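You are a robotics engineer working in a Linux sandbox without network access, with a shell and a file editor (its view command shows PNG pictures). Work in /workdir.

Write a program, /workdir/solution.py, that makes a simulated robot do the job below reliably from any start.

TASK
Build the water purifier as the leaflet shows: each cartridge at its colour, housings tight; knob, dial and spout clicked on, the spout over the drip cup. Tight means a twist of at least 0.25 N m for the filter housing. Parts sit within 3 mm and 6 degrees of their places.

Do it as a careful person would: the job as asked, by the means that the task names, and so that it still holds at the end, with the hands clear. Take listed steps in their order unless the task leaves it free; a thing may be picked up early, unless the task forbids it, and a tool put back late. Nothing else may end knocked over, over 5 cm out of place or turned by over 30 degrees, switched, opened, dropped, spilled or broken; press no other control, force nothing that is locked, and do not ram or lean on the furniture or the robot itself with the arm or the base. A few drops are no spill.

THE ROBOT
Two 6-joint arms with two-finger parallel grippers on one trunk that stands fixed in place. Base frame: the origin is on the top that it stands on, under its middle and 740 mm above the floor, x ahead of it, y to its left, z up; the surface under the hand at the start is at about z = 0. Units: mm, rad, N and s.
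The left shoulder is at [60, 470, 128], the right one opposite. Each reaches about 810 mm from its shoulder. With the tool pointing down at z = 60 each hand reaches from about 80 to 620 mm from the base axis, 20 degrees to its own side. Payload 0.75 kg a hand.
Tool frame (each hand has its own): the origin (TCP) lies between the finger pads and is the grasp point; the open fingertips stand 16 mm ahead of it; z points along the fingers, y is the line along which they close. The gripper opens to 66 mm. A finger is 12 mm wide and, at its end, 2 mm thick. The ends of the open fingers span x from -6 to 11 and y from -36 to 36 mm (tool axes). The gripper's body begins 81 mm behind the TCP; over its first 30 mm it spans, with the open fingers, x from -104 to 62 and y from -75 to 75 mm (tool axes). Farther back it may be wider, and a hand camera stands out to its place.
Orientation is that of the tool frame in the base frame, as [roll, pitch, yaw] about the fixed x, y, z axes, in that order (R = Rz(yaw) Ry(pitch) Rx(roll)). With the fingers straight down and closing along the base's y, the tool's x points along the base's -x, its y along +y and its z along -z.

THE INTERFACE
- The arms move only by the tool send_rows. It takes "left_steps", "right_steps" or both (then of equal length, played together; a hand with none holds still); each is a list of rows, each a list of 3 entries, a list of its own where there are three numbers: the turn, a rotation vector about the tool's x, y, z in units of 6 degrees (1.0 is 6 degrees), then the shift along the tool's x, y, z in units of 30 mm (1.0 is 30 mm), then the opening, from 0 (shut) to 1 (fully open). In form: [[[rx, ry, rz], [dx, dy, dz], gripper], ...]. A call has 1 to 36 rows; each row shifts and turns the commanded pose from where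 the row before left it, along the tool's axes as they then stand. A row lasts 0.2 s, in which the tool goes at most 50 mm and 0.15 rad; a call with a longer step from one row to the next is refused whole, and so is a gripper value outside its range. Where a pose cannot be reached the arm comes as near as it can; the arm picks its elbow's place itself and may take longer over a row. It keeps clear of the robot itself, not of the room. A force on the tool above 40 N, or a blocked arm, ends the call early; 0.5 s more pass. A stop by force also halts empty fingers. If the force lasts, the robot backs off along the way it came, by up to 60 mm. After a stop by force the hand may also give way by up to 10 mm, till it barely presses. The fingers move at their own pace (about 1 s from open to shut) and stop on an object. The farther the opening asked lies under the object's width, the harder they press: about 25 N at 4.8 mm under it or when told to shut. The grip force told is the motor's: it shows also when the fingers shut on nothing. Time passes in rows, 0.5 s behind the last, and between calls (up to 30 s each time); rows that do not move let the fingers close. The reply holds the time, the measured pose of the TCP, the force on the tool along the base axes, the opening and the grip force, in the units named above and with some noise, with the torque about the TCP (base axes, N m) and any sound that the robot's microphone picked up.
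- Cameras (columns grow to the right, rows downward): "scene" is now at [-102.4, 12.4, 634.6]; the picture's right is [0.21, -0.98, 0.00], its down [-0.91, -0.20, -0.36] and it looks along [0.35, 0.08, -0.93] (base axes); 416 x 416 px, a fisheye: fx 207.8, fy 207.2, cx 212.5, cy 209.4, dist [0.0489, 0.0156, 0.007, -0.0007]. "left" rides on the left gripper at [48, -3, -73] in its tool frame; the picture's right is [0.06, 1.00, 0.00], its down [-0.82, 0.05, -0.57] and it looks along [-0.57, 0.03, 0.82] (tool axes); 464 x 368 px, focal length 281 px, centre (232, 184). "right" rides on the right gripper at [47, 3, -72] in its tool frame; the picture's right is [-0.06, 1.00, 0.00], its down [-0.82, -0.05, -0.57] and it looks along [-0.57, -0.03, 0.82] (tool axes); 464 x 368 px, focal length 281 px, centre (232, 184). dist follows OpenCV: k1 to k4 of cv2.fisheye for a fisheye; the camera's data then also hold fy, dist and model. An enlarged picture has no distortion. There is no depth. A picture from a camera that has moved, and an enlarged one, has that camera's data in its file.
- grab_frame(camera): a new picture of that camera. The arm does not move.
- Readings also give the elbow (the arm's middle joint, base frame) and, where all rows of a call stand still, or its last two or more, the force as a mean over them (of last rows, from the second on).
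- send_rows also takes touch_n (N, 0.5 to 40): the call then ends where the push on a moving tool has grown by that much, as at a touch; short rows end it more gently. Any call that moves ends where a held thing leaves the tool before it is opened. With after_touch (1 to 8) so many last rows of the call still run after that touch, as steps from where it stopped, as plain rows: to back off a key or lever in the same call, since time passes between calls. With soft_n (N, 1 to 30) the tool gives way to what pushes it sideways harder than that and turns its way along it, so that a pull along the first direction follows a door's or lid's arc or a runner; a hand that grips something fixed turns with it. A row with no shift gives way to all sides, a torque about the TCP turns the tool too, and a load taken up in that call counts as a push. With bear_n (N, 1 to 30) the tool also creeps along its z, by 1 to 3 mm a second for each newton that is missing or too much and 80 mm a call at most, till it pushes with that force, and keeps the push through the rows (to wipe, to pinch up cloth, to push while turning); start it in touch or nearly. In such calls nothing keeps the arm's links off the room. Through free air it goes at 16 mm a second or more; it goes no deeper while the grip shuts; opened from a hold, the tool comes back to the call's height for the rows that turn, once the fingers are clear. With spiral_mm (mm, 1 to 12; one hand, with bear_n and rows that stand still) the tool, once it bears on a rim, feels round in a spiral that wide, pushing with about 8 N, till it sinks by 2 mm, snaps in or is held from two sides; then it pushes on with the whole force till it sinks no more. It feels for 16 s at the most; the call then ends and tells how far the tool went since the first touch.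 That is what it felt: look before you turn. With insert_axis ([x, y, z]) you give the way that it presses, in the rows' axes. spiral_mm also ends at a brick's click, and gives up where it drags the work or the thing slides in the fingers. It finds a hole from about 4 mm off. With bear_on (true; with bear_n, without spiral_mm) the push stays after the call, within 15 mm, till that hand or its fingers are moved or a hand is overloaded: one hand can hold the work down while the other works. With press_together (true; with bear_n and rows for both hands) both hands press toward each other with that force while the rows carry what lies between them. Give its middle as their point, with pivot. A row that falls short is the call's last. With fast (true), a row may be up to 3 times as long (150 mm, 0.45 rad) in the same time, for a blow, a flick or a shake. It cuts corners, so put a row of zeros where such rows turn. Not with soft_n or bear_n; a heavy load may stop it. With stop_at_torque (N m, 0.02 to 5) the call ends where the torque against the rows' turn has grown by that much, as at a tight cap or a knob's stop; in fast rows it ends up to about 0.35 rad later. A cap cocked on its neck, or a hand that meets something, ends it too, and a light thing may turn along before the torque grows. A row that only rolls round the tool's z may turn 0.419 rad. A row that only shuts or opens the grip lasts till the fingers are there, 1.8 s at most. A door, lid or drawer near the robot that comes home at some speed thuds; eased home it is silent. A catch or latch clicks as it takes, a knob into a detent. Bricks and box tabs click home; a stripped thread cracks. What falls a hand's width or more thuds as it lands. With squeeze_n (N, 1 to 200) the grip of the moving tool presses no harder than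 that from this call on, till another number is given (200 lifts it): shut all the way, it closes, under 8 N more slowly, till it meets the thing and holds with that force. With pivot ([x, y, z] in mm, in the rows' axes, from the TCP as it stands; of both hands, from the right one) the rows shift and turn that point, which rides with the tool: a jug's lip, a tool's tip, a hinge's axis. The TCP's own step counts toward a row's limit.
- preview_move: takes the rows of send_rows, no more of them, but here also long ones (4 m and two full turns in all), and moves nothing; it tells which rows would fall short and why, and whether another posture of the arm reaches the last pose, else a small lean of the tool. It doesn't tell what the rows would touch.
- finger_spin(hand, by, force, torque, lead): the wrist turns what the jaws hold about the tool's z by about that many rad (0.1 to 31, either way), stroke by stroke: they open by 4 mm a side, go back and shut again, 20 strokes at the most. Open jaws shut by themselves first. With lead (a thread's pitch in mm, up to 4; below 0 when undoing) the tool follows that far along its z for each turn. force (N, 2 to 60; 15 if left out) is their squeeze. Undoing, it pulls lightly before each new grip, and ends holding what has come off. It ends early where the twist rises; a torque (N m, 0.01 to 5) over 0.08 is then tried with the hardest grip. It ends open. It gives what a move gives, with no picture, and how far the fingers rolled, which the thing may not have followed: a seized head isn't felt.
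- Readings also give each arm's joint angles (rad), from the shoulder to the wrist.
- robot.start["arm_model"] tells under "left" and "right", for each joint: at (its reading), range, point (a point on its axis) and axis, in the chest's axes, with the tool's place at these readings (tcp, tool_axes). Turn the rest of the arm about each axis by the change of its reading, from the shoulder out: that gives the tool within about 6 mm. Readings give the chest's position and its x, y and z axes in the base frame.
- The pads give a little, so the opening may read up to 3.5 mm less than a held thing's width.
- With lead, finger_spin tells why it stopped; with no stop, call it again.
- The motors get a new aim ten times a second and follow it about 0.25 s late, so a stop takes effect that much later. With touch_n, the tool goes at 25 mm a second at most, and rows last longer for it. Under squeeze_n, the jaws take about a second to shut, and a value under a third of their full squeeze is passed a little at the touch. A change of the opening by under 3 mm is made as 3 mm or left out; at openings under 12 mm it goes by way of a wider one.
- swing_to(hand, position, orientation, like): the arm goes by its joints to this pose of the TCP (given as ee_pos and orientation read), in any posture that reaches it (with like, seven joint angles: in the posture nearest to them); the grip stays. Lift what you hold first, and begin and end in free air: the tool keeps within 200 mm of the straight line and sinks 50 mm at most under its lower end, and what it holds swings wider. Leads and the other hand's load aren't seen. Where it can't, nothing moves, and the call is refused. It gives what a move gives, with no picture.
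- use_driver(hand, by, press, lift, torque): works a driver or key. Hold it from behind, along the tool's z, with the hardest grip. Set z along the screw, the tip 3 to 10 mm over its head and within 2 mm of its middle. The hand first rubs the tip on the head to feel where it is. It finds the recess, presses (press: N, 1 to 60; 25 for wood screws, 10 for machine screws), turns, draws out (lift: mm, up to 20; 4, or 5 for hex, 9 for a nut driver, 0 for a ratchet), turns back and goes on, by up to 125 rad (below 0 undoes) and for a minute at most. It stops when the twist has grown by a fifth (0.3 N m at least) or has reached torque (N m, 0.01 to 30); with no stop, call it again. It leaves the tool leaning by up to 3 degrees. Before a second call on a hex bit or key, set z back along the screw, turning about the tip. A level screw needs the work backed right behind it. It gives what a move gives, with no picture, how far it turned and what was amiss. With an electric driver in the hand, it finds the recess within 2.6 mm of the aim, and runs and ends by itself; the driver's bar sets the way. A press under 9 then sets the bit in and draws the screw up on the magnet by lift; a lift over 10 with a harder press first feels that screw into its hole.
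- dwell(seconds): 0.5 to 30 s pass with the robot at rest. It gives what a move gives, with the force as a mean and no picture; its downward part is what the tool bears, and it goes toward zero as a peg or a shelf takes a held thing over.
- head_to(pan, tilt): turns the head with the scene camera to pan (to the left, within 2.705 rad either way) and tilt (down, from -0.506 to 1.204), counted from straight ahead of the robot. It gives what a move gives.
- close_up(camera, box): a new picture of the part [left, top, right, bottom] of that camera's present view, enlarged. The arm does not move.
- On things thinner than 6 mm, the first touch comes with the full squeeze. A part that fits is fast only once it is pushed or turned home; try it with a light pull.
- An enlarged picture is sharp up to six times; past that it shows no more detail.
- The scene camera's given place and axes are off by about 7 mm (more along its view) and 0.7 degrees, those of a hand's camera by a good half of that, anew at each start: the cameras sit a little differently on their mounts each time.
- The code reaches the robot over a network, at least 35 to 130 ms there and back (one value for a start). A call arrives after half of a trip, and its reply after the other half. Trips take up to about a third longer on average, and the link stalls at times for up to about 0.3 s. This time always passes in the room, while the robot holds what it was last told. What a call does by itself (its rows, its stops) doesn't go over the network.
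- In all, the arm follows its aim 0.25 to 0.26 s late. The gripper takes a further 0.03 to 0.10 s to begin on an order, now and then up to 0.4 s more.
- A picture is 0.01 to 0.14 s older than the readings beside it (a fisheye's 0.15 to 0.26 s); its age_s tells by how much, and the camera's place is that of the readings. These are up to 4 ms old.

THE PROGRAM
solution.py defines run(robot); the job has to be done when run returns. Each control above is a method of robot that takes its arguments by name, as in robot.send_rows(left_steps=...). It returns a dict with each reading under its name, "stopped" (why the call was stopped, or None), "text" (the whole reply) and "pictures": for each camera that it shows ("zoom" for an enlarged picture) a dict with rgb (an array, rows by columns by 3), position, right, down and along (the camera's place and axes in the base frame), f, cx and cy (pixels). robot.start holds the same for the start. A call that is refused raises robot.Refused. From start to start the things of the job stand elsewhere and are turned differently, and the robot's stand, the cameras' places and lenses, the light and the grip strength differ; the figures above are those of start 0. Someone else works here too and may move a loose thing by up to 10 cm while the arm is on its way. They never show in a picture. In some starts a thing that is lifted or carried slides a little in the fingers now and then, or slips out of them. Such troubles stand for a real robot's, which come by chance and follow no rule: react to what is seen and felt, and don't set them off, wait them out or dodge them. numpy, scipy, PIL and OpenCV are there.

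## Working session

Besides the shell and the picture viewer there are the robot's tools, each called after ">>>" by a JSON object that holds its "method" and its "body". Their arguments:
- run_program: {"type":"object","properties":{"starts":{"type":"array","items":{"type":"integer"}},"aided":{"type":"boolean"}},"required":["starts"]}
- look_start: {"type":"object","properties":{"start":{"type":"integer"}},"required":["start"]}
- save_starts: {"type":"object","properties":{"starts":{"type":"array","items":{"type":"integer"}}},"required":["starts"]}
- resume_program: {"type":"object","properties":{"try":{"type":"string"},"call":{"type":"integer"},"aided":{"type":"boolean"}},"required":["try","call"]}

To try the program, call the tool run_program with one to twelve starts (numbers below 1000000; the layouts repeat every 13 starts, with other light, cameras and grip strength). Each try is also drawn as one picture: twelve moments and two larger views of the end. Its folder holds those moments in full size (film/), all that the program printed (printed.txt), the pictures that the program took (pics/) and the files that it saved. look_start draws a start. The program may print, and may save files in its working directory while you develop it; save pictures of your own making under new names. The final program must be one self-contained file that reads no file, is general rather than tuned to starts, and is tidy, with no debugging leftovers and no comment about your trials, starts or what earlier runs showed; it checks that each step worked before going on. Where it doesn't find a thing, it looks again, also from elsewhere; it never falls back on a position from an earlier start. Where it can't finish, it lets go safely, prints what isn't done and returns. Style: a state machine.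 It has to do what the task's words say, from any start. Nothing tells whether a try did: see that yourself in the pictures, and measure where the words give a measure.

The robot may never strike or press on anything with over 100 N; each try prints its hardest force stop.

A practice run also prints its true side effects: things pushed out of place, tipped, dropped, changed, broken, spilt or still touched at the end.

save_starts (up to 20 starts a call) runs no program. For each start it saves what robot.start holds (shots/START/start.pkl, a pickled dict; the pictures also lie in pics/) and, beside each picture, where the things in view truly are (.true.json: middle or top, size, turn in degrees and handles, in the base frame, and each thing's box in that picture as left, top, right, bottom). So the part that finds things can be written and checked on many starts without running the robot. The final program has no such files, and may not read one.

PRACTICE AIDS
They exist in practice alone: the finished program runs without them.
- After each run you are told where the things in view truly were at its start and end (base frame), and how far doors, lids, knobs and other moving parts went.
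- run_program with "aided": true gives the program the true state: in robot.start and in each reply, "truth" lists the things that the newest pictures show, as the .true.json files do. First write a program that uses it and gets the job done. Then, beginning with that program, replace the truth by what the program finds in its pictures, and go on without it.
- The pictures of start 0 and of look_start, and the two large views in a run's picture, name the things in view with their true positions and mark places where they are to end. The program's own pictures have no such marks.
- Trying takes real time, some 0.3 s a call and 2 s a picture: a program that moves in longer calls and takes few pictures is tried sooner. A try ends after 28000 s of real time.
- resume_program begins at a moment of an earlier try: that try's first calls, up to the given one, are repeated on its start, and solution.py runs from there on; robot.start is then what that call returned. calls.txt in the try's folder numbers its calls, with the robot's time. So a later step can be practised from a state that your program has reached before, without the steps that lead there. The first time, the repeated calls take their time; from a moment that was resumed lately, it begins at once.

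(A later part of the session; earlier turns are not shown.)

>>> {"method": "run_program", "body": {"starts": [52,53,54,55,56,57,58,59,60,61,62,63], "aided": true}}

```text
start 52: the program ran to its end; ended at 2056 s after 1105 calls; force stops 0; side effects: none; picture: runs/043_start52/film.png
truly, at the start (base frame, mm): purifier base middle [273.0, 33.0, 28.0], turned 156.0 degrees; sealing ring middle [377.0, 315.0, 17.0], turned -79.0 degrees; sediment cartridge middle [318.0, -372.0, 48.0], turned -26.0 degrees; sealing ring middle [360.0, 403.0, 17.0], turned -79.0 degrees; carbon cartridge middle [261.0, -470.0, 48.0], turned -103.0 degrees; sealing ring middle [343.0, 492.0, 17.0], turned -79.0 degrees; membrane cartridge middle [395.0, -259.0, 48.0], turned 60.0 degrees; spout collar middle [248.0, 264.0, 5.0], turned -68.0 degrees; drip cup middle [196.0, -228.0, 11.0], turned 112.0 degrees; drip grille middle [494.0, 448.0, 5.0], turned -50.0 degrees; filter housing middle [464.0, -160.0, 29.0], turned -14.0 degrees; filter housing middle [493.0, -298.0, 57.0], turned -85.0 degrees; filter housing middle [445.0, -403.0, 29.0], turned -160.0 degrees; swan-neck spout middle [313.0, -147.0, 73.0], turned -104.0 degrees; flow knob middle [80.0, -260.0, 10.0], turned 38.0 degrees; month dial middle [193.0, -303.0, 7.0], turned 97.0 degrees
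truly, at the end (base frame, mm): purifier base middle [273.0, 32.0, 28.0], turned 156.0 degrees; sediment cartridge middle [363.0, -46.0, 90.0], turned -57.0 degrees; sealing ring middle [286.0, -12.0, 29.0], turned -129.0 degrees; carbon cartridge middle [287.0, -12.0, 90.0], turned -46.0 degrees; sealing ring middle [210.0, 23.0, 29.0], turned -148.0 degrees; membrane cartridge middle [210.0, 22.0, 90.0], turned -7.0 degrees; spout collar middle [143.0, 53.0, 31.0], turned 51.0 degrees; drip cup middle [175.0, 114.0, 37.0], turned 50.0 degrees; drip grille middle [175.0, 114.0, 47.0], turned 7.0 degrees; filter housing middle [210.0, 23.0, 87.0], turned 39.0 degrees; filter housing middle [287.0, -12.0, 87.0], turned 148.0 degrees; filter housing middle [363.0, -46.0, 87.0], turned 130.0 degrees; swan-neck spout middle [156.0, 81.0, 99.0], turned 155.0 degrees; flow knob middle [246.0, 92.0, 39.0], turned -88.0 degrees; month dial middle [395.0, 25.0, 36.0], turned 76.0 degrees; ribbed board middle [360.0, 403.0, 7.0], turned -79.0 degrees
setback: the left arm was stopped: stopped in row 15 (left hand): the held thing left the tool; the commanded pose is now the measured one
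setback: the sealing ring 1 is not where it was
setback: the left arm was stopped: out of reach
setback: the sealing ring 1 is not in the fingers
setback: the sealing ring 1 is not in the fingers
setback: the sealing ring 1 is not in the fingers
setback: the sealing ring 1 is not in the fingers
setback: the flow knob has not clicked on
setback: the drip grille is not in the fingers
setback: the base has been shifted
the purifier is built

start 53: the program did not end by itself; ended at 101 s after 47 calls; force stops 0; side effects: none; picture: runs/043_start53/film.png
truly, at the start (base frame, mm): purifier base middle [243.0, -8.0, 28.0], turned 87.0 degrees; sealing ring middle [394.0, 171.0, 17.0], turned -93.0 degrees; sediment cartridge middle [325.0, -387.0, 48.0], turned -77.0 degrees; sealing ring middle [399.0, 260.0, 17.0], turned -93.0 degrees; carbon cartridge middle [311.0, -448.0, 48.0], turned -93.0 degrees; sealing ring middle [404.0, 350.0, 17.0], turned -93.0 degrees; membrane cartridge middle [344.0, -317.0, 48.0], turned 93.0 degrees; spout collar middle [487.0, -50.0, 5.0], turned 112.0 degrees; drip cup middle [196.0, -439.0, 11.0], turned 104.0 degrees; drip grille middle [504.0, 209.0, 5.0], turned -167.0 degrees; filter housing middle [457.0, -195.0, 29.0], turned 67.0 degrees; filter housing middle [453.0, -311.0, 29.0], turned 4.0 degrees; filter housing middle [415.0, -480.0, 29.0], turned 157.0 degrees; swan-neck spout middle [291.0, -237.0, 73.0], turned -80.0 degrees; flow knob middle [476.0, -382.0, 10.0], turned 127.0 degrees; month dial middle [126.0, -290.0, 7.0], turned 80.0 degrees
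truly, at the end (base frame, mm): purifier base middle [243.0, -8.0, 28.0], turned 87.0 degrees; sealing ring middle [394.0, 171.0, 17.0], turned -93.0 degrees; sediment cartridge middle [325.0, -387.0, 48.0], turned -77.0 degrees; sealing ring middle [399.0, 260.0, 17.0], turned -93.0 degrees; carbon cartridge middle [311.0, -448.0, 48.0], turned -93.0 degrees; sealing ring middle [404.0, 350.0, 17.0], turned -93.0 degrees; membrane cartridge middle [344.0, -317.0, 48.0], turned 93.0 degrees; spout collar middle [487.0, -50.0, 5.0], turned 112.0 degrees; drip cup middle [196.0, -439.0, 11.0], turned 104.0 degrees; drip grille middle [504.0, 209.0, 5.0], turned -167.0 degrees; filter housing middle [457.0, -195.0, 29.0], turned 67.0 degrees; filter housing middle [453.0, -311.0, 29.0], turned 4.0 degrees; filter housing middle [415.0, -480.0, 29.0], turned 157.0 degrees; swan-neck spout middle [291.0, -237.0, 73.0], turned -80.0 degrees; flow knob middle [476.0, -382.0, 10.0], turned 127.0 degrees; month dial middle [126.0, -290.0, 7.0], turned 80.0 degrees

start 54: the program ran to its end; ended at 1551 s after 841 calls; force stops 0; side effects: none; picture: runs/043_start54/film.png
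truly, at the start (base frame, mm): purifier base middle [301.0, -6.0, 28.0], turned -94.0 degrees; sealing ring middle [339.0, 240.0, 17.0], turned -92.0 degrees; sediment cartridge middle [306.0, -378.0, 48.0], turned -127.0 degrees; sealing ring middle [343.0, 330.0, 17.0], turned -92.0 degrees; carbon cartridge middle [278.0, -508.0, 48.0], turned -112.0 degrees; sealing ring middle [346.0, 419.0, 17.0], turned -92.0 degrees; membrane cartridge middle [378.0, -318.0, 48.0], turned 9.0 degrees; spout collar middle [437.0, 26.0, 5.0], turned 36.0 degrees; drip cup middle [158.0, -49.0, 11.0], turned -156.0 degrees; drip grille middle [160.0, 108.0, 5.0], turned -17.0 degrees; filter housing middle [368.0, -227.0, 57.0], turned -88.0 degrees; filter housing middle [486.0, -342.0, 29.0], turned 0.0 degrees; filter housing middle [524.0, -465.0, 29.0], turned 176.0 degrees; swan-neck spout middle [210.0, -223.0, 73.0], turned -97.0 degrees; flow knob middle [335.0, -463.0, 10.0], turned -86.0 degrees; month dial middle [85.0, -239.0, 7.0], turned -165.0 degrees
truly, at the end (base frame, mm): purifier base middle [300.0, -6.0, 28.0], turned -94.0 degrees; sediment cartridge middle [342.0, 106.0, 90.0], turned -65.0 degrees; carbon cartridge middle [336.0, 22.0, 90.0], turned -21.0 degrees; membrane cartridge middle [331.0, -61.0, 90.0], turned 1.0 degrees; drip cup middle [251.0, -129.0, 41.0], turned 114.0 degrees; drip grille middle [253.0, -128.0, 50.0], turned -58.0 degrees; filter housing middle [336.0, 23.0, 87.0], turned 122.0 degrees; filter housing middle [331.0, -61.0, 87.0], turned 119.0 degrees; filter housing middle [342.0, 106.0, 87.0], turned 161.0 degrees; swan-neck spout middle [210.0, -223.0, 73.0], turned -97.0 degrees; flow knob middle [253.0, -52.0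, 39.0], turned 156.0 degrees; month dial middle [264.0, 112.0, 36.0], turned 58.0 degrees; ribbed board middle [342.0, 329.0, 7.0], turned -92.0 degrees; peg block middle [233.0, -226.0, 14.0], turned -97.0 degrees
setback: the flow knob has slid in the fingers
setback: the drip grille does not sit right
setback: the drip grille is not in the fingers
setback: the drip grille is not where it was
setback: the drip grille is not in the fingers
setback: no hand can bring the drip grille to its place
setback: no hand can bring the drip grille to its place
setback: no hand can bring the drip grille to its place
setback: no hand can bring the drip grille to its place
setback: no hand can bring the drip grille to its place
setback: no hand can bring the drip grille to its place
setback: no hand can bring the drip grille to its place
not done: drip grille, spout collar, spout

start 55: the program ran to its end; ended at 1948 s after 1122 calls; force stops 0; side effects: none; picture: runs/043_start55/film.png
truly, at the start (base frame, mm): purifier base middle [274.0, 54.0, 28.0], turned 13.0 degrees; sealing ring middle [379.0, 265.0, 17.0], turned -90.0 degrees; sediment cartridge middle [352.0, -361.0, 48.0], turned 20.0 degrees; sealing ring middle [379.0, 355.0, 17.0], turned -90.0 degrees; carbon cartridge middle [291.0, -442.0, 48.0], turned -13.0 degrees; sealing ring middle [379.0, 445.0, 17.0], turned -90.0 degrees; membrane cartridge middle [299.0, -238.0, 48.0], turned -74.0 degrees; spout collar middle [483.0, 302.0, 5.0], turned -143.0 degrees; drip cup middle [582.0, -276.0, 11.0], turned 93.0 degrees; drip grille middle [171.0, 277.0, 5.0], turned -36.0 degrees; filter housing middle [476.0, -173.0, 29.0], turned -42.0 degrees; filter housing middle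 [423.0, -277.0, 57.0], turned -80.0 degrees; filter housing middle [454.0, -461.0, 29.0], turned -131.0 degrees; swan-neck spout middle [329.0, -147.0, 73.0], turned -103.0 degrees; flow knob middle [502.0, 19.0, 10.0], turned -160.0 degrees; month dial middle [127.0, -276.0, 7.0], turned 83.0 degrees
truly, at the end (base frame, mm): purifier base middle [274.0, 53.0, 28.0], turned 13.0 degrees; sealing ring middle [154.0, 61.0, 29.0], turned -62.0 degrees; sediment cartridge middle [155.0, 61.0, 90.0], turned 26.0 degrees; sealing ring middle [237.0, 79.0, 29.0], turned -132.0 degrees; carbon cartridge middle [236.0, 79.0, 90.0], turned 118.0 degrees; sealing ring middle [318.0, 98.0, 29.0], turned -131.0 degrees; membrane cartridge middle [318.0, 98.0, 90.0], turned -25.0 degrees; spout collar middle [390.0, 115.0, 31.0], turned -53.0 degrees; drip cup middle [401.0, 46.0, 37.0], turned 170.0 degrees; drip grille middle [401.0, 46.0, 47.0], turned -96.0 degrees; filter housing middle [318.0, 98.0, 87.0], turned 99.0 degrees; filter housing middle [236.0, 80.0, 87.0], turned 178.0 degrees; filter housing middle [154.0, 61.0, 87.0], turned 147.0 degrees; swan-neck spout middle [399.0, 85.0, 99.0], turned 16.0 degrees; flow knob middle [331.0, 21.0, 39.0], turned -106.0 degrees; month dial middle [171.0, -15.0, 36.0], turned 11.0 degrees
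setback: the drip grille does not go on
setback: the drip grille does not go on
setback: the drip grille does not go on
the purifier is built

start 56: the program ran to its end; ended at 1338 s after 740 calls; force stops 0; side effects: none; picture: runs/043_start56/film.png
truly, at the start (base frame, mm): purifier base middle [368.0, -38.0, 28.0], turned -89.0 degrees; sealing ring middle [353.0, 227.0, 17.0], turned -79.0 degrees; sediment cartridge middle [333.0, -438.0, 48.0], turned -56.0 degrees; sealing ring middle [336.0, 315.0, 17.0], turned -79.0 degrees; carbon cartridge middle [370.0, -507.0, 48.0], turned -167.0 degrees; sealing ring middle [319.0, 404.0, 17.0], turned -79.0 degrees; membrane cartridge middle [347.0, -369.0, 48.0], turned -92.0 degrees; spout collar middle [227.0, 102.0, 5.0], turned 127.0 degrees; drip cup middle [171.0, -83.0, 11.0], turned 148.0 degrees; drip grille middle [448.0, 306.0, 5.0], turned 99.0 degrees; filter housing middle [582.0, -209.0, 29.0], turned -19.0 degrees; filter housing middle [448.0, -290.0, 29.0], turned -119.0 degrees; filter housing middle [478.0, -428.0, 57.0], turned -86.0 degrees; swan-neck spout middle [270.0, -289.0, 73.0], turned -93.0 degrees; flow knob middle [243.0, -137.0, 10.0], turned 95.0 degrees; month dial middle [134.0, -207.0, 7.0], turned 164.0 degrees
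truly, at the end (base frame, mm): purifier base middle [367.0, -39.0, 28.0], turned -89.0 degrees; sealing ring middle [399.0, 76.0, 29.0], turned -88.0 degrees; sediment cartridge middle [399.0, 77.0, 90.0], turned -96.0 degrees; sealing ring middle [402.0, -91.0, 29.0], turned -161.0 degrees; carbon cartridge middle [400.0, -8.0, 90.0], turned -107.0 degrees; sealing ring middle [400.0, -8.0, 29.0], turned -109.0 degrees; membrane cartridge middle [403.0, -91.0, 90.0], turned -66.0 degrees; spout collar middle [227.0, 102.0, 5.0], turned 127.0 degrees; drip cup middle [171.0, -83.0, 11.0], turned 148.0 degrees; drip grille middle [448.0, 306.0, 5.0], turned 99.0 degrees; filter housing middle [582.0, -209.0, 29.0], turned -19.0 degrees; filter housing middle [448.0, -290.0, 29.0], turned -119.0 degrees; filter housing middle [400.0, -8.0, 87.0], turned 91.0 degrees; swan-neck spout middle [270.0, -289.0, 73.0], turned -93.0 degrees; flow knob middle [243.0, -137.0, 10.0], turned 95.0 degrees; month dial middle [134.0, -207.0, 7.0], turned 164.0 degrees
setback: the sealing ring 2 is not in the fingers
setback: the sealing ring 2 is not in the fingers
setback: the sealing ring 2 is not in the fingers
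setback: the sealing ring 2 is not in the fingers
setback: the sealing ring 2 is not in the fingers
setback: the sealing ring 2 is not in the fingers
setback: the sealing ring 2 is not in the fingers
setback: the left arm was stopped: stopped in row 3 (left hand): the held thing left the tool; the commanded pose is now the measured one
setback: the sealing ring 2 is not in the fingers
setback: the sealing ring 2 is not in the fingers
setback: the sealing ring 3 is not where it was
setback: the left arm was stopped: out of reach
setback: the right arm was stopped: stopped in row 5 (right hand): the held thing left the tool; the commanded pose is now the measured one
setback: the filter housing 2 is not where it was
setback: a straight move leaves the arm's reach
setback: no free way for the arm
setback: the right arm was stopped: out of reach
setback: a straight move leaves the arm's reach
setback: no free way for the arm
setback: no free way for the arm
setback: no free way for the arm
setback: no free way for the arm
setback: no free way for the arm
not done: filter housing 2, filter housing 1, filter housing 3, month dial, flow knob, drip cup, drip grille, spout collar, spout

start 57: the program did not end by itself; ended at 13 s after 15 calls; force stops 0; side effects: none; picture: runs/043_start57/film.png
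truly, at the start (base frame, mm): purifier base middle [401.0, -55.0, 28.0], turned -103.0 degrees; sealing ring middle [362.0, 173.0, 17.0], turned -90.0 degrees; sediment cartridge middle [377.0, -386.0, 48.0], turned -158.0 degrees; sealing ring middle [362.0, 263.0, 17.0], turned -90.0 degrees; carbon cartridge middle [348.0, -519.0, 48.0], turned -57.0 degrees; sealing ring middle [361.0, 353.0, 17.0], turned -90.0 degrees; membrane cartridge middle [426.0, -316.0, 48.0], turned -80.0 degrees; spout collar middle [189.0, 72.0, 5.0], turned 56.0 degrees; drip cup middle [198.0, -135.0, 11.0], turned -42.0 degrees; drip grille middle [600.0, 370.0, 5.0], turned -138.0 degrees; filter housing middle [535.0, -316.0, 29.0], turned -65.0 degrees; filter housing middle [501.0, -413.0, 29.0], turned 177.0 degrees; filter housing middle [486.0, -531.0, 29.0], turned -98.0 degrees; swan-neck spout middle [326.0, -274.0, 73.0], turned -90.0 degrees; flow knob middle [205.0, -48.0, 10.0], turned 6.0 degrees; month dial middle [237.0, -251.0, 7.0], turned 8.0 degrees
truly, at the end (base frame, mm): purifier base middle [401.0, -55.0, 28.0], turned -103.0 degrees; sealing ring middle [362.0, 173.0, 17.0], turned -90.0 degrees; sediment cartridge middle [377.0, -386.0, 48.0], turned -158.0 degrees; sealing ring middle [362.0, 263.0, 17.0], turned -90.0 degrees; carbon cartridge middle [348.0, -519.0, 48.0], turned -57.0 degrees; sealing ring middle [361.0, 353.0, 17.0], turned -90.0 degrees; membrane cartridge middle [426.0, -316.0, 48.0], turned -80.0 degrees; spout collar middle [189.0, 72.0, 5.0], turned 56.0 degrees; drip cup middle [198.0, -135.0, 11.0], turned -42.0 degrees; drip grille middle [600.0, 370.0, 5.0], turned -138.0 degrees; filter housing middle [535.0,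 -316.0, 29.0], turned -65.0 degrees; filter housing middle [501.0, -413.0, 29.0], turned 177.0 degrees; filter housing middle [486.0, -531.0, 29.0], turned -98.0 degrees; swan-neck spout middle [326.0, -274.0, 73.0], turned -90.0 degrees; flow knob middle [205.0, -48.0, 10.0], turned 6.0 degrees; month dial middle [237.0, -251.0, 7.0], turned 8.0 degrees

start 58: the program ran to its end; ended at 1208 s after 662 calls; force stops 0; side effects: none; picture: runs/043_start58/film.png
truly, at the start (base frame, mm): purifier base middle [387.0, -44.0, 28.0], turned -82.0 degrees; sealing ring middle [392.0, 214.0, 17.0], turned -85.0 degrees; sediment cartridge middle [337.0, -382.0, 48.0], turned 146.0 degrees; sealing ring middle [384.0, 304.0, 17.0], turned -85.0 degrees; carbon cartridge middle [254.0, -598.0, 48.0], turned -47.0 degrees; membrane cartridge middle [273.0, -380.0, 48.0], turned -94.0 degrees; spout collar middle [174.0, 41.0, 5.0], turned 81.0 degrees; drip cup middle [565.0, -440.0, 11.0], turned -61.0 degrees; drip grille middle [177.0, 168.0, 5.0], turned 68.0 degrees; filter housing middle [535.0, -332.0, 29.0], turned -180.0 degrees; filter housing middle [419.0, -380.0, 29.0], turned 82.0 degrees; filter housing middle [365.0, -561.0, 29.0], turned 51.0 degrees; swan-neck spout middle [228.0, -272.0, 73.0], turned -85.0 degrees; flow knob middle [197.0, -358.0, 10.0], turned 136.0 degrees; month dial middle [217.0, -85.0, 7.0], turned 123.0 degrees; peg block middle [250.0, -270.0, 14.0], turned -84.0 degrees
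truly, at the end (base frame, mm): purifier base middle [387.0, -44.0, 28.0], turned -82.0 degrees; sealing ring middle [405.0, 75.0, 29.0], turned -88.0 degrees; sediment cartridge middle [405.0, 75.0, 90.0], turned 36.0 degrees; carbon cartridge middle [416.0, -9.0, 90.0], turned 34.0 degrees; membrane cartridge middle [428.0, -92.0, 90.0], turned -72.0 degrees; spout collar middle [174.0, 41.0, 5.0], turned 81.0 degrees; drip cup middle [565.0, -440.0, 11.0], turned -61.0 degrees; drip grille middle [177.0, 168.0, 5.0], turned 68.0 degrees; filter housing middle [535.0, -332.0, 29.0], turned -180.0 degrees; filter housing middle [419.0, -380.0, 29.0], turned 82.0 degrees; filter housing middle [417.0, -8.0, 87.0], turned 65.0 degrees; swan-neck spout middle [228.0, -272.0, 73.0], turned -84.0 degrees; flow knob middle [197.0, -358.0, 10.0], turned 136.0 degrees; month dial middle [217.0, -85.0, 7.0], turned 123.0 degrees; ribbed board middle [384.0, 304.0, 7.0], turned -85.0 degrees
setback: the sealing ring 2 does not sit right
setback: the sealing ring 2 is not in the fingers
setback: no hand can bring the sealing ring 2 to its place
setback: a straight move leaves the arm's reach
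setback: the right arm was stopped: out of reach
setback: the right arm was stopped: out of reach
setback: a straight move leaves the arm's reach
setback: a straight move leaves the arm's reach
setback: a straight move leaves the arm's reach
setback: a straight move leaves the arm's reach
setback: a straight move leaves the arm's reach
setback: the right arm was stopped: stopped in row 5 (right hand): the force on the tool changed by as much as was asked; the commanded pose now lies on the row's line, as far along as the tool got
setback: the right arm was stopped: stopped in row 5 (right hand): the force on the tool changed by as much as was asked; the commanded pose now lies on the row's line, as far along as the tool got
setback: a straight move leaves the arm's reach
not done: filter housing 2, filter housing 1, filter housing 3, month dial, flow knob, drip cup, drip grille, spout collar, spout

start 59: the program ran to its end; ended at 1393 s after 673 calls; force stops 1, the hardest at 40 N; side effects: none; picture: runs/043_start59/film.png
truly, at the start (base frame, mm): purifier base middle [266.0, 8.0, 28.0], turned -170.0 degrees; sealing ring middle [353.0, 317.0, 17.0], turned -81.0 degrees; sediment cartridge middle [373.0, -270.0, 48.0], turned -103.0 degrees; sealing ring middle [338.0, 406.0, 17.0], turned -81.0 degrees; carbon cartridge middle [311.0, -445.0, 48.0], turned 77.0 degrees; sealing ring middle [324.0, 495.0, 17.0], turned -81.0 degrees; membrane cartridge middle [475.0, -229.0, 48.0], turned -67.0 degrees; spout collar middle [225.0, 378.0, 5.0], turned 157.0 degrees; drip cup middle [196.0, -198.0, 11.0], turned -99.0 degrees; drip grille middle [485.0, 167.0, 5.0], turned -178.0 degrees; filter housing middle [502.0, -117.0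, 29.0], turned -102.0 degrees; filter housing middle [623.0, -239.0, 29.0], turned -51.0 degrees; filter housing middle [463.0, -360.0, 57.0], turned -124.0 degrees; swan-neck spout middle [316.0, -147.0, 73.0], turned -109.0 degrees; flow knob middle [215.0, -303.0, 10.0], turned -153.0 degrees; month dial middle [199.0, -410.0, 7.0], turned -120.0 degrees
truly, at the end (base frame, mm): purifier base middle [265.0, 6.0, 28.0], turned -171.0 degrees; sediment cartridge middle [385.0, -8.0, 90.0], turned -81.0 degrees; sealing ring middle [218.0, -37.0, 29.0], turned -140.0 degrees; carbon cartridge middle [301.0, -22.0, 90.0], turned 133.0 degrees; membrane cartridge middle [218.0, -36.0, 90.0], turned -68.0 degrees; spout collar middle [225.0, 378.0, 5.0], turned 157.0 degrees; drip cup middle [196.0, -198.0, 11.0], turned -99.0 degrees; drip grille middle [485.0, 167.0, 5.0], turned -178.0 degrees; filter housing middle [301.0, -23.0, 87.0], turned 110.0 degrees; filter housing middle [384.0, -9.0, 87.0], turned 49.0 degrees; filter housing middle [406.0, -109.0, 28.0], turned -145.0 degrees; swan-neck spout middle [316.0, -146.0, 73.0], turned -109.0 degrees; flow knob middle [215.0, -303.0, 10.0], turned -153.0 degrees; month dial middle [199.0, -410.0, 7.0], turned -120.0 degrees; ribbed board middle [338.0, 406.0, 7.0], turned -81.0 degrees
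solution.py:1472: RuntimeWarning: divide by zero encountered in divide
  colours *= np.median((total[shared] / weights[shared] + 1) / (colours[shared] + 1), axis=0)
setback: the right arm was stopped: stopped in row 8 (right hand): the held thing left the tool; the commanded pose is now the measured one
setback: the right arm was stopped: stopped in row 11 (right hand): the force on the tool changed by as much as was asked; the commanded pose now lies on the row's line, as far along as the tool got
setback: the right arm was stopped: stopped in row 1 (right hand): the force on the tool passed its limit at 40 N (the readings are from after the stop); the commanded pose is now the measured one
setback: a straight move leaves the arm's reach
setback: the right arm was stopped: out of reach
setback: the right arm was stopped: out of reach
setback: a straight move leaves the arm's reach
setback: the right arm was stopped: out of reach
setback: the right arm was stopped: out of reach
setback: a straight move leaves the arm's reach
setback: the right arm was stopped: stopped in row 6 (right hand): the force on the tool changed by as much as was asked; the commanded pose now lies on the row's line, as far along as the tool got
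setback: the right arm was stopped: stopped in row 4 (right hand): the force on the tool changed by as much as was asked; the commanded pose now lies on the row's line, as far along as the tool got
not done: filter housing 1, filter housing 3, month dial, flow knob, drip cup, drip grille, spout collar, spout

start 60: the program ran to its end; ended at 1545 s after 914 calls; force stops 0; side effects: none; picture: runs/043_start60/film.png
truly, at the start (base frame, mm): purifier base middle [265.0, 42.0, 28.0], turned -179.0 degrees; sealing ring middle [303.0, 270.0, 17.0], turned -61.0 degrees; sediment cartridge middle [181.0, -259.0, 48.0], turned -74.0 degrees; sealing ring middle [259.0, 348.0, 17.0], turned -61.0 degrees; carbon cartridge middle [310.0, -446.0, 48.0], turned 37.0 degrees; sealing ring middle [215.0, 427.0, 17.0], turned -61.0 degrees; membrane cartridge middle [257.0, -288.0, 48.0], turned -115.0 degrees; spout collar middle [217.0, 168.0, 5.0], turned -49.0 degrees; drip cup middle [215.0, -374.0, 11.0], turned 154.0 degrees; drip grille middle [396.0, 353.0, 5.0], turned -85.0 degrees; filter housing middle [383.0, -158.0, 29.0], turned -57.0 degrees; filter housing middle [429.0, -303.0, 29.0], turned 160.0 degrees; filter housing middle [444.0, -401.0, 57.0], turned -96.0 degrees; swan-neck spout middle [251.0, -159.0, 73.0], turned -117.0 degrees; flow knob middle [281.0, -84.0, 10.0], turned 46.0 degrees; month dial middle [127.0, -136.0, 7.0], turned 40.0 degrees
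truly, at the end (base frame, mm): purifier base middle [268.0, 44.0, 28.0], turned -179.0 degrees; sealing ring middle [216.0, 9.0, 29.0], turned -80.0 degrees; sediment cartridge middle [384.0, 12.0, 90.0], turned -142.0 degrees; carbon cartridge middle [299.0, 11.0, 90.0], turned 10.0 degrees; membrane cartridge middle [216.0, 9.0, 90.0], turned -173.0 degrees; spout collar middle [217.0, 168.0, 5.0], turned -49.0 degrees; drip cup middle [215.0, -374.0, 11.0], turned 154.0 degrees; drip grille middle [396.0, 353.0, 5.0], turned -85.0 degrees; filter housing middle [383.0, -158.0, 29.0], turned -57.0 degrees; filter housing middle [384.0, 12.0, 87.0], turned 95.0 degrees; filter housing middle [300.0, 10.0, 87.0], turned -177.0 degrees; swan-neck spout middle [251.0, -159.0, 73.0], turned -117.0 degrees; flow knob middle [281.0, -84.0, 10.0], turned 46.0 degrees; month dial middle [127.0, -136.0, 7.0], turned 40.0 degrees; ribbed board middle [259.0, 348.0, 7.0], turned -61.0 degrees; peg block middle [271.0, -169.0, 14.0], turned -117.0 degrees
setback: the filter housing 1 does not go on
setback: a straight move leaves the arm's reach
setback: a straight move leaves the arm's reach
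setback: a straight move leaves the arm's reach
setback: a straight move leaves the arm's reach
setback: a straight move leaves the arm's reach
setback: a straight move leaves the arm's reach
setback: a straight move leaves the arm's reach
setback: a straight move leaves the arm's reach
setback: a straight move leaves the arm's reach
setback: a straight move leaves the arm's reach
not done: filter housing 1, filter housing 3, month dial, flow knob, drip cup, drip grille, spout collar, spout

start 61: the program ran to its end; ended at 432 s after 243 calls; force stops 1, the hardest at 40 N; side effects: none; picture: runs/043_start61/film.png
truly, at the start (base frame, mm): purifier base middle [327.0, -36.0, 28.0], turned 3.0 degrees; sealing ring middle [423.0, 181.0, 17.0], turned -95.0 degrees; sediment cartridge middle [316.0, -404.0, 48.0], turned -72.0 degrees; sealing ring middle [432.0, 271.0, 17.0], turned -95.0 degrees; carbon cartridge middle [255.0, -433.0, 48.0], turned -88.0 degrees; sealing ring middle [440.0, 360.0, 17.0], turned -95.0 degrees; membrane cartridge middle [317.0, -299.0, 48.0], turned 81.0 degrees; spout collar middle [310.0, 142.0, 5.0], turned 127.0 degrees; drip cup middle [235.0, -280.0, 11.0], turned -179.0 degrees; drip grille middle [223.0, 337.0, 5.0], turned -138.0 degrees; filter housing middle [346.0, -172.0, 57.0], turned -97.0 degrees; filter housing middle [421.0, -318.0, 29.0], turned -98.0 degrees; filter housing middle [405.0, -482.0, 29.0], turned -176.0 degrees; swan-neck spout middle [229.0, -182.0, 73.0], turned -103.0 degrees; flow knob middle [513.0, -340.0, 10.0], turned -134.0 degrees; month dial middle [136.0, -244.0, 7.0], turned -30.0 degrees
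truly, at the end (base frame, mm): purifier base middle [327.0, -36.0, 28.0], turned 3.0 degrees; sealing ring middle [210.0, -8.0, 29.0], turned -103.0 degrees; sediment cartridge middle [316.0, -404.0, 48.0], turned -72.0 degrees; sealing ring middle [297.0, -3.0, 39.0], turned -130.0 degrees; carbon cartridge middle [255.0, -433.0, 48.0], turned -88.0 degrees; sealing ring middle [440.0, 360.0, 17.0], turned -95.0 degrees; membrane cartridge middle [317.0, -299.0, 48.0], turned 81.0 degrees; spout collar middle [310.0, 142.0, 5.0], turned 127.0 degrees; drip cup middle [235.0, -280.0, 11.0], turned -179.0 degrees; drip grille middle [223.0, 337.0, 5.0], turned -138.0 degrees; filter housing middle [346.0, -172.0, 57.0], turned -97.0 degrees; filter housing middle [421.0, -318.0, 29.0], turned -98.0 degrees; filter housing middle [405.0, -482.0, 29.0], turned -176.0 degrees; swan-neck spout middle [229.0, -182.0, 73.0], turned -103.0 degrees; flow knob middle [513.0, -340.0, 10.0], turned -134.0 degrees; month dial middle [136.0, -244.0, 7.0], turned -30.0 degrees
setback: the sealing ring 2 does not sit right
setback: the left arm was stopped: stopped in row 6 (left hand): the held thing left the tool; the commanded pose is now the measured one
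setback: the right arm was stopped: stopped in row 1 (right hand): the force on the tool passed its limit at 40 N (the readings are from after the stop); the commanded pose is now the measured one
setback: no hand can bring the sealing ring 2 to its place
setback: no hand can bring the sealing ring 2 to its place
setback: no hand can bring the sealing ring 2 to its place
setback: no hand can bring the sealing ring 2 to its place
setback: no hand can bring the sealing ring 2 to its place
setback: no hand can bring the sealing ring 2 to its place
setback: no hand can bring the sealing ring 2 to its place
setback: no hand can bring the sealing ring 2 to its place
not done: sealing ring 2, sealing ring 3, sediment cartridge, carbon cartridge, membrane cartridge, filter housing 2, filter housing 1, filter housing 3, month dial, flow knob, drip cup, drip grille, spout collar, spout

start 62: the program ran to its end; ended at 1522 s after 786 calls; force stops 0; side effects: none; picture: runs/043_start62/film.png
truly, at the start (base frame, mm): purifier base middle [305.0, 68.0, 28.0], turned -3.0 degrees; sealing ring middle [462.0, 265.0, 17.0], turned -77.0 degrees; sediment cartridge middle [375.0, -313.0, 48.0], turned -88.0 degrees; sealing ring middle [442.0, 353.0, 17.0], turned -77.0 degrees; carbon cartridge middle [326.0, -443.0, 48.0], turned -117.0 degrees; sealing ring middle [422.0, 441.0, 17.0], turned -77.0 degrees; membrane cartridge middle [371.0, -222.0, 48.0], turned 86.0 degrees; spout collar middle [253.0, 446.0, 5.0], turned -11.0 degrees; drip cup middle [203.0, -216.0, 11.0], turned -138.0 degrees; drip grille middle [299.0, 204.0, 5.0], turned 65.0 degrees; filter housing middle [500.0, -178.0, 29.0], turned 170.0 degrees; filter housing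 middle [488.0, -312.0, 29.0], turned -92.0 degrees; filter housing middle [496.0, -487.0, 29.0], turned -178.0 degrees; swan-neck spout middle [363.0, -109.0, 73.0], turned -97.0 degrees; flow knob middle [314.0, -228.0, 10.0], turned 9.0 degrees; month dial middle [68.0, -322.0, 7.0], turned -11.0 degrees
truly, at the end (base frame, mm): purifier base middle [305.0, 68.0, 28.0], turned -2.0 degrees; sediment cartridge middle [192.0, 108.0, 90.0], turned -112.0 degrees; carbon cartridge middle [276.0, 103.0, 90.0], turned -11.0 degrees; membrane cartridge middle [359.0, 100.0, 90.0], turned 113.0 degrees; spout collar middle [433.0, 97.0, 31.0], turned 35.0 degrees; drip cup middle [425.0, 27.0, 37.0], turned -130.0 degrees; drip grille middle [426.0, 27.0, 47.0], turned 125.0 degrees; filter housing middle [359.0, 100.0, 87.0], turned 94.0 degrees; filter housing middle [275.0, 104.0, 87.0], turned 91.0 degrees; filter housing middle [191.0, 107.0, 87.0], turned 91.0 degrees; swan-neck spout middle [429.0, 66.0, 99.0], turned -7.0 degrees; flow knob middle [352.0, 22.0, 39.0], turned 38.0 degrees; month dial middle [188.0, 29.0, 36.0], turned -44.0 degrees; ribbed board middle [442.0, 353.0, 7.0], turned -77.0 degrees
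setback: the month dial is not where it was
the purifier is built

start 63: the program ran to its end; ended at 1087 s after 620 calls; force stops 0; side effects: none; picture: runs/043_start63/film.png
truly, at the start (base frame, mm): purifier base middle [357.0, -3.0, 28.0], turned -100.0 degrees; sealing ring middle [373.0, 223.0, 17.0], turned -86.0 degrees; sediment cartridge middle [171.0, -320.0, 48.0], turned -119.0 degrees; sealing ring middle [366.0, 313.0, 17.0], turned -86.0 degrees; carbon cartridge middle [195.0, -393.0, 48.0], turned 96.0 degrees; sealing ring middle [359.0, 402.0, 17.0], turned -86.0 degrees; membrane cartridge middle [297.0, -301.0, 48.0], turned 77.0 degrees; spout collar middle [203.0, 188.0, 5.0], turned -73.0 degrees; drip cup middle [251.0, -479.0, 11.0], turned 59.0 degrees; drip grille middle [277.0, 401.0, 5.0], turned 119.0 degrees; filter housing middle [462.0, -251.0, 29.0], turned 178.0 degrees; filter housing middle [370.0, -317.0, 29.0], turned 87.0 degrees; filter housing middle [480.0, -406.0, 29.0], turned 159.0 degrees; swan-neck spout middle [260.0, -231.0, 73.0], turned -89.0 degrees; flow knob middle [131.0, -218.0, 10.0], turned -12.0 degrees; month dial middle [143.0, -122.0, 7.0], turned -100.0 degrees
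truly, at the end (base frame, mm): purifier base middle [361.0, -4.0, 28.0], turned -103.0 degrees; sediment cartridge middle [420.0, 100.0, 90.0], turned -157.0 degrees; carbon cartridge middle [401.0, 18.0, 90.0], turned -36.0 degrees; sealing ring middle [382.0, -64.0, 29.0], turned -163.0 degrees; membrane cartridge middle [383.0, -64.0, 90.0], turned 41.0 degrees; spout collar middle [203.0, 188.0, 5.0], turned -73.0 degrees; drip cup middle [251.0, -479.0, 11.0], turned 59.0 degrees; drip grille middle [277.0, 401.0, 5.0], turned 119.0 degrees; filter housing middle [462.0, -251.0, 29.0], turned 178.0 degrees; filter housing middle [370.0, -317.0, 29.0], turned 87.0 degrees; filter housing middle [401.0, 18.0, 87.0], turned 96.0 degrees; swan-neck spout middle [260.0, -231.0, 73.0], turned -89.0 degrees; flow knob middle [131.0, -218.0, 10.0], turned -12.0 degrees; month dial middle [143.0, -122.0, 7.0], turned -100.0 degrees; leaflet middle [597.0, 34.0, 133.0], turned -86.0 degrees; peg block middle [282.0, -230.0, 14.0], turned -89.0 degrees
setback: the right arm was stopped: stopped in row 3 (right hand): the force on the tool changed by as much as was asked; the commanded pose now lies on the row's line, as far along as the tool got
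setback: the right arm was stopped: stopped in row 15 (right hand): the held thing left the tool; the commanded pose is now the measured one
setback: a straight move leaves the arm's reach
setback: a straight move leaves the arm's reach
setback: a straight move leaves the arm's reach
setback: no free way for the arm
setback: no free way for the arm
setback: no free way for the arm
setback: a straight move leaves the arm's reach
setback: a straight move leaves the arm's reach
setback: a straight move leaves the arm's reach
not done: filter housing 2, filter housing 1, filter housing 3, month dial, flow knob, drip cup, drip grille, spout collar, spout
```

```bash
cd /workdir; for k in 53 57; do echo == $k; tail -8 runs/043_start$k/log.txt | cut -c1-200; tail -5 runs/043_start$k/printed.txt; tail -3 runs/043_start$k/calls.txt | cut -c1-200; done; free -m; nproc; cat dev/t_spy.py
```

```text
== 53
   search filter housing 1 0.42 0.80 [ 407.08 -312.65   28.49] [ 1.   0.1 -0. ] 0.80 0.86
   search filter housing 1 0.42 0.44 [ 478.4  -500.51   28.01] [-0.88  0.47 -0.  ] 0.44 0.85
   search filter housing 1 0.42 0.53 [ 406.73 -309.08   28.3 ] [ 1.    0.06 -0.  ] 0.53 0.84
   search filter housing 1 0.42 0.38 [ 425.86 -311.23   28.55] [0.99 0.1  0.  ] 0.38 0.99
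   search filter housing 1 0.42 0.46 [ 406.92 -312.86   28.25] [ 1.    0.03 -0.  ] 0.46 0.83
   search filter housing 3 0.42 0.44 [ 478.4  -500.51   28.01] [-0.88  0.47 -0.  ] 0.44 0.85
   search filter housing 3 0.42 0.37 [ 369.69 -441.26   28.36] [ 0.86 -0.5   0.  ] 0.42 0.53
   search filter housing 3 0.42 0.63 [ 478.14 -499.89   28.35] [-0.92  0.39 -0.  ] 0.63 0.84
45 100.3 s close_up
46 100.4 s close_up
47 100.6 s close_up
== 57
   search sealing ring 2 0.42 0.92 [363.17 174.68  14.03] [-0. -0.  1.] 0.92 1.00
   search sealing ring 2 0.42 0.93 [362.96 265.81  13.99] [-0. -0.  1.] 0.93 1.00
   search sealing ring 2 0.42 0.45 [357.83 172.1   14.07] [-0. -0.  1.] 0.49 1.00
   search sealing ring 2 0.42 0.45 [357.6  172.84  14.07] [-0. -0.  1.] 0.47 1.00
   search sealing ring 3 0.42 0.91 [363.17 174.67  14.04] [-0. -0.  1.] 0.91 1.00
   search sealing ring 3 0.42 0.92 [363.17 174.68  14.03] [-0. -0.  1.] 0.92 1.00
   search sealing ring 3 0.42 0.45 [357.83 172.1   14.07] [-0. -0.  1.] 0.49 1.00
   search sealing ring 3 0.42 0.45 [357.6  172.84  14.07] [-0. -0.  1.] 0.47 1.00
13 12.1 s close_up
14 12.3 s close_up
15 12.6 s close_up
               total        used        free      shared  buff/cache   available
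Mem:            3984         388        2766          13        1072        3596
Swap:              0           0           0
2
import pickle, time, sys, os, io, traceback
LOG=open('log.txt','w',buffering=1)
TXT=open('texts.txt','w',buffering=1)
SAGF=open('sag.txt','w',buffering=1)
np.set_printoptions(precision=2,suppress=True,linewidth=220)
def say(*a):
    print(*a,file=LOG); print('#',*a,file=TXT)
def note(arm,last,way):
    print(arm.side,arm.jaw,*np.round(np.r_[arm.aim,arm.read_joints,last,way,arm.drift,arm.friction,arm.reads('contact_force')],5),file=SAGF)
class Spy:
    def __init__(s,robot,n=0): s.r=robot; s.n=n; s.start=robot.start; s.Refused=robot.Refused; s.truth=robot.start.get('truth'); s.known={}
    def __getattr__(s,name):
        fn=getattr(s.r,name)
        def call(**kw):
            try: r=fn(**kw)
            except s.Refused as e:
                say('REFUSED',name,e); raise
            s.n+=1
            if r.get('truth'):
                s.truth=r['truth']
                for t in s.truth:
                    if 'base' in t['name']: s.known['base']=t
            short={k:(len(v) if k.endswith('steps') else np.round(v,2).tolist() if isinstance(v,(list,float)) else v) for k,v in kw.items()}
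            text=r['text'] if name not in('grab_frame','close_up') else ''
            keep=[l for l in text.split('\n') if not l.startswith(('left_','right_','chest','head pan','t:'))]
            print(s.n,name,short,r.get('t'),'|'.join(keep),file=TXT)
            if r.get('stopped') or 'heard:' in text or 'out of reach' in text: print('   !',s.n,r.get('stopped'),[l[:150] for l in keep if 'heard' in l or 'out of reach' in l],file=LOG)
            return r
        return call
SPY=[None]
def show(tag,view,items,scale=1.25):
    im=cv2.resize((255*(np.clip(view.rgb,0,255)/255)**.8).astype('u1'),None,fx=scale,fy=scale,interpolation=cv2.INTER_CUBIC)
    for shape,pose in items:
        e=shape.edges(carry(inverse(pose),view.eye)); P=carry(pose,e[:,:3]); u=view.project(P)[0]
        for a,w,ok in zip(u,e[:,9],view.shows(P)):
            if ok: cv2.circle(im,tuple(((a*scale-.5)*8).astype(int).tolist()),5,(255,0,0) if w>.9 else (0,255,0),-1,cv2.LINE_AA,3)
    cv2.imwrite('v%04d_%s.jpg'%(SPY[0].n,tag),im[...,::-1])
    with open('w%04d_%s.pkl'%(SPY[0].n,tag),'wb') as f: pickle.dump((cv2.imencode('.png',view.rgb.clip(0,255).astype('u1'))[1],view.f,view.centre,view.pose,np.packbits(view.free>.5),SPY[0].truth),f)
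def show_bench(scan):
    b=scan.bench
    show('bench',scan.view,[(BASE,b.base)]+list(b.stands.items())+[(p.kind.shape,p.pose) for p in b.parts if p.pose is not None and not p.home],1.0)
    bad=[(p.name,None if p.pose is None else versus(None,p.pose,p,b)) for p in b.parts if not p.home and (p.pose is None or SPY[0].truth and np.linalg.norm(versus(None,p.pose,p,b)[:3])>10)]
    if bad: say('BENCH off',bad)
def _shared():
    d={k:v for k,v in globals().items() if isinstance(v,(Kind,Lathe,SwanNeck,Slab,PurifierBase))}
    d.update({k:globals()[k] for k in 'WHITE PALE GREY BLACK BLUE CLEAR ORANGE WOOD CHROME MIRROR'.split()}); return d
class _P(pickle.Pickler):
    def persistent_id(s,o):
        if isinstance(o,Spy): return 'robot'
        if isinstance(o,View): return 'view'
        if isinstance(o,(Kind,Lathe,SwanNeck,Slab,PurifierBase,tuple)):
            for k,v in s.shared.items():
                if v is o: return k
        if isinstance(o,type) and globals().get(o.__name__) is o and o.__module__==Job.__module__: return o.__name__
class _U(pickle.Unpickler):
    def persistent_load(s,k): return SPY[0] if k=='robot' else None if k=='view' else globals()[k]
def save_state(job,state):
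    r=job.rig.reading; job.rig.reading={k:v for k,v in r.items() if k not in('pictures','truth')}
    with open('s%04d_%s.pkl'%(SPY[0].n,state),'wb') as f: p=_P(f); p.shared=_shared(); p.dump((job,state,SPY[0].n))
    job.rig.reading=r
def upgrade(job):
    for a in job.rig.arms:
        if not hasattr(a,'drift'): a.drift,a.friction=np.zeros(6),FRICTION
def load_state(robot,path):
    SPY[0]=Spy(robot); job,state,n=_U(open(path,'rb')).load(); SPY[0].n=n; job.rig.take(robot.start); upgrade(job); return job,state
def true_pose(t):
    c=np.array(t['centre'],float); yaw=t['yaw']*DEG
    if 'swan' in t['name']:
        R=turn(2,yaw-np.pi/2)@turn(1,t['tilt']*DEG); return pose_of(R,c-R@[31,0,62.5])
    if t['tilt']>45:
        R=turn(2,yaw)@turn(1,t['tilt']*DEG); return pose_of(R,c-R[:,2]*t['size'][2]/2)
    return pose_of(turn(2,yaw),[*c[:2],t['foot_top_z'][0]])
def true_name(part): return {'spout':'swan-neck spout'}.get(part.name,part.name.rstrip(' 123'))
def versus(job,pose,part=None,bench=None):
    """own estimate of the middle minus the true one (in the calibrated frame), own tilt, true tilt"""
    part=part or job.part; bench=bench or job.bench
    T=[t for t in SPY[0].truth or [] if t['name']==true_name(part)]
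    if not T or 'base' not in SPY[0].known: return np.full(5,np.nan)
    fix=bench.base@inverse(true_pose(SPY[0].known['base']))
    mine=carry(pose,[31,0,62.5] if part.kind is SWAN_NECK else part.kind.shape.centre)
    t=min(T,key=lambda t:np.linalg.norm(carry(fix,t['centre'])-mine))
    return np.r_[mine-carry(fix,t['centre']),angle_between(pose[:3,2],UP)/DEG,t['tilt']].round(1)
def truth_of(name):
    T=SPY[0].truth or []; b=SPY[0].known.get('base')
    if not b: return ''
    B=inverse(true_pose(b))
    return ' ; '.join('%s z%s tilt %s yaw %d'%(carry(B,t['centre'])[:2].round(),t['foot_top_z'],t['tilt'],t['yaw']-b['yaw']) for t in T if name==t['name'] and np.all(np.abs(carry(B,t['centre'])[:2])<(170,80)))+' base %s %s'%(b['centre'],b['yaw'])
def drive(job,state,until=None):
    state=getattr(job,state); t0=time.time()
    while state:
        name=state.__name__
        if name not in('choose','screw','release'): save_state(job,name)
        if until and until(job,name): return
        if os.path.exists('/workdir/dev/STOP'): return
        say('--',SPY[0].n,name,round(job.rig.reading['t']),'real',round(time.time()-t0))
        part=job.part
        try: state=state()
        except (Trouble,SPY[0].Refused) as e:
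            say('TROUBLE',name,e); state=job.recover(e)
        except Exception:
            say('CRASH',traceback.format_exc()); raise
        if name in('inspect','leave_housing'): say('TRUTH',part.name,truth_of(true_name(part)))
def run(robot):
    SPY[0]=Spy(robot); job=Job(SPY[0]); k=int(os.getcwd().split('start')[-1])
    if 1000<=k<2000:
        drive(job,'orient',lambda job,name:name=='choose')
        for p in job.bench.parts[:13]:
            p.done=True
            if p.kind in(BOWL,DRIP_CUP): job.bench.fixtures.insert(0,cylinder(29,0,144 if p.kind is BOWL else 51,(job.bench.base@p.seat)[:2,3]))
        return drive(job,'choose')
    drive(job,'orient')
```

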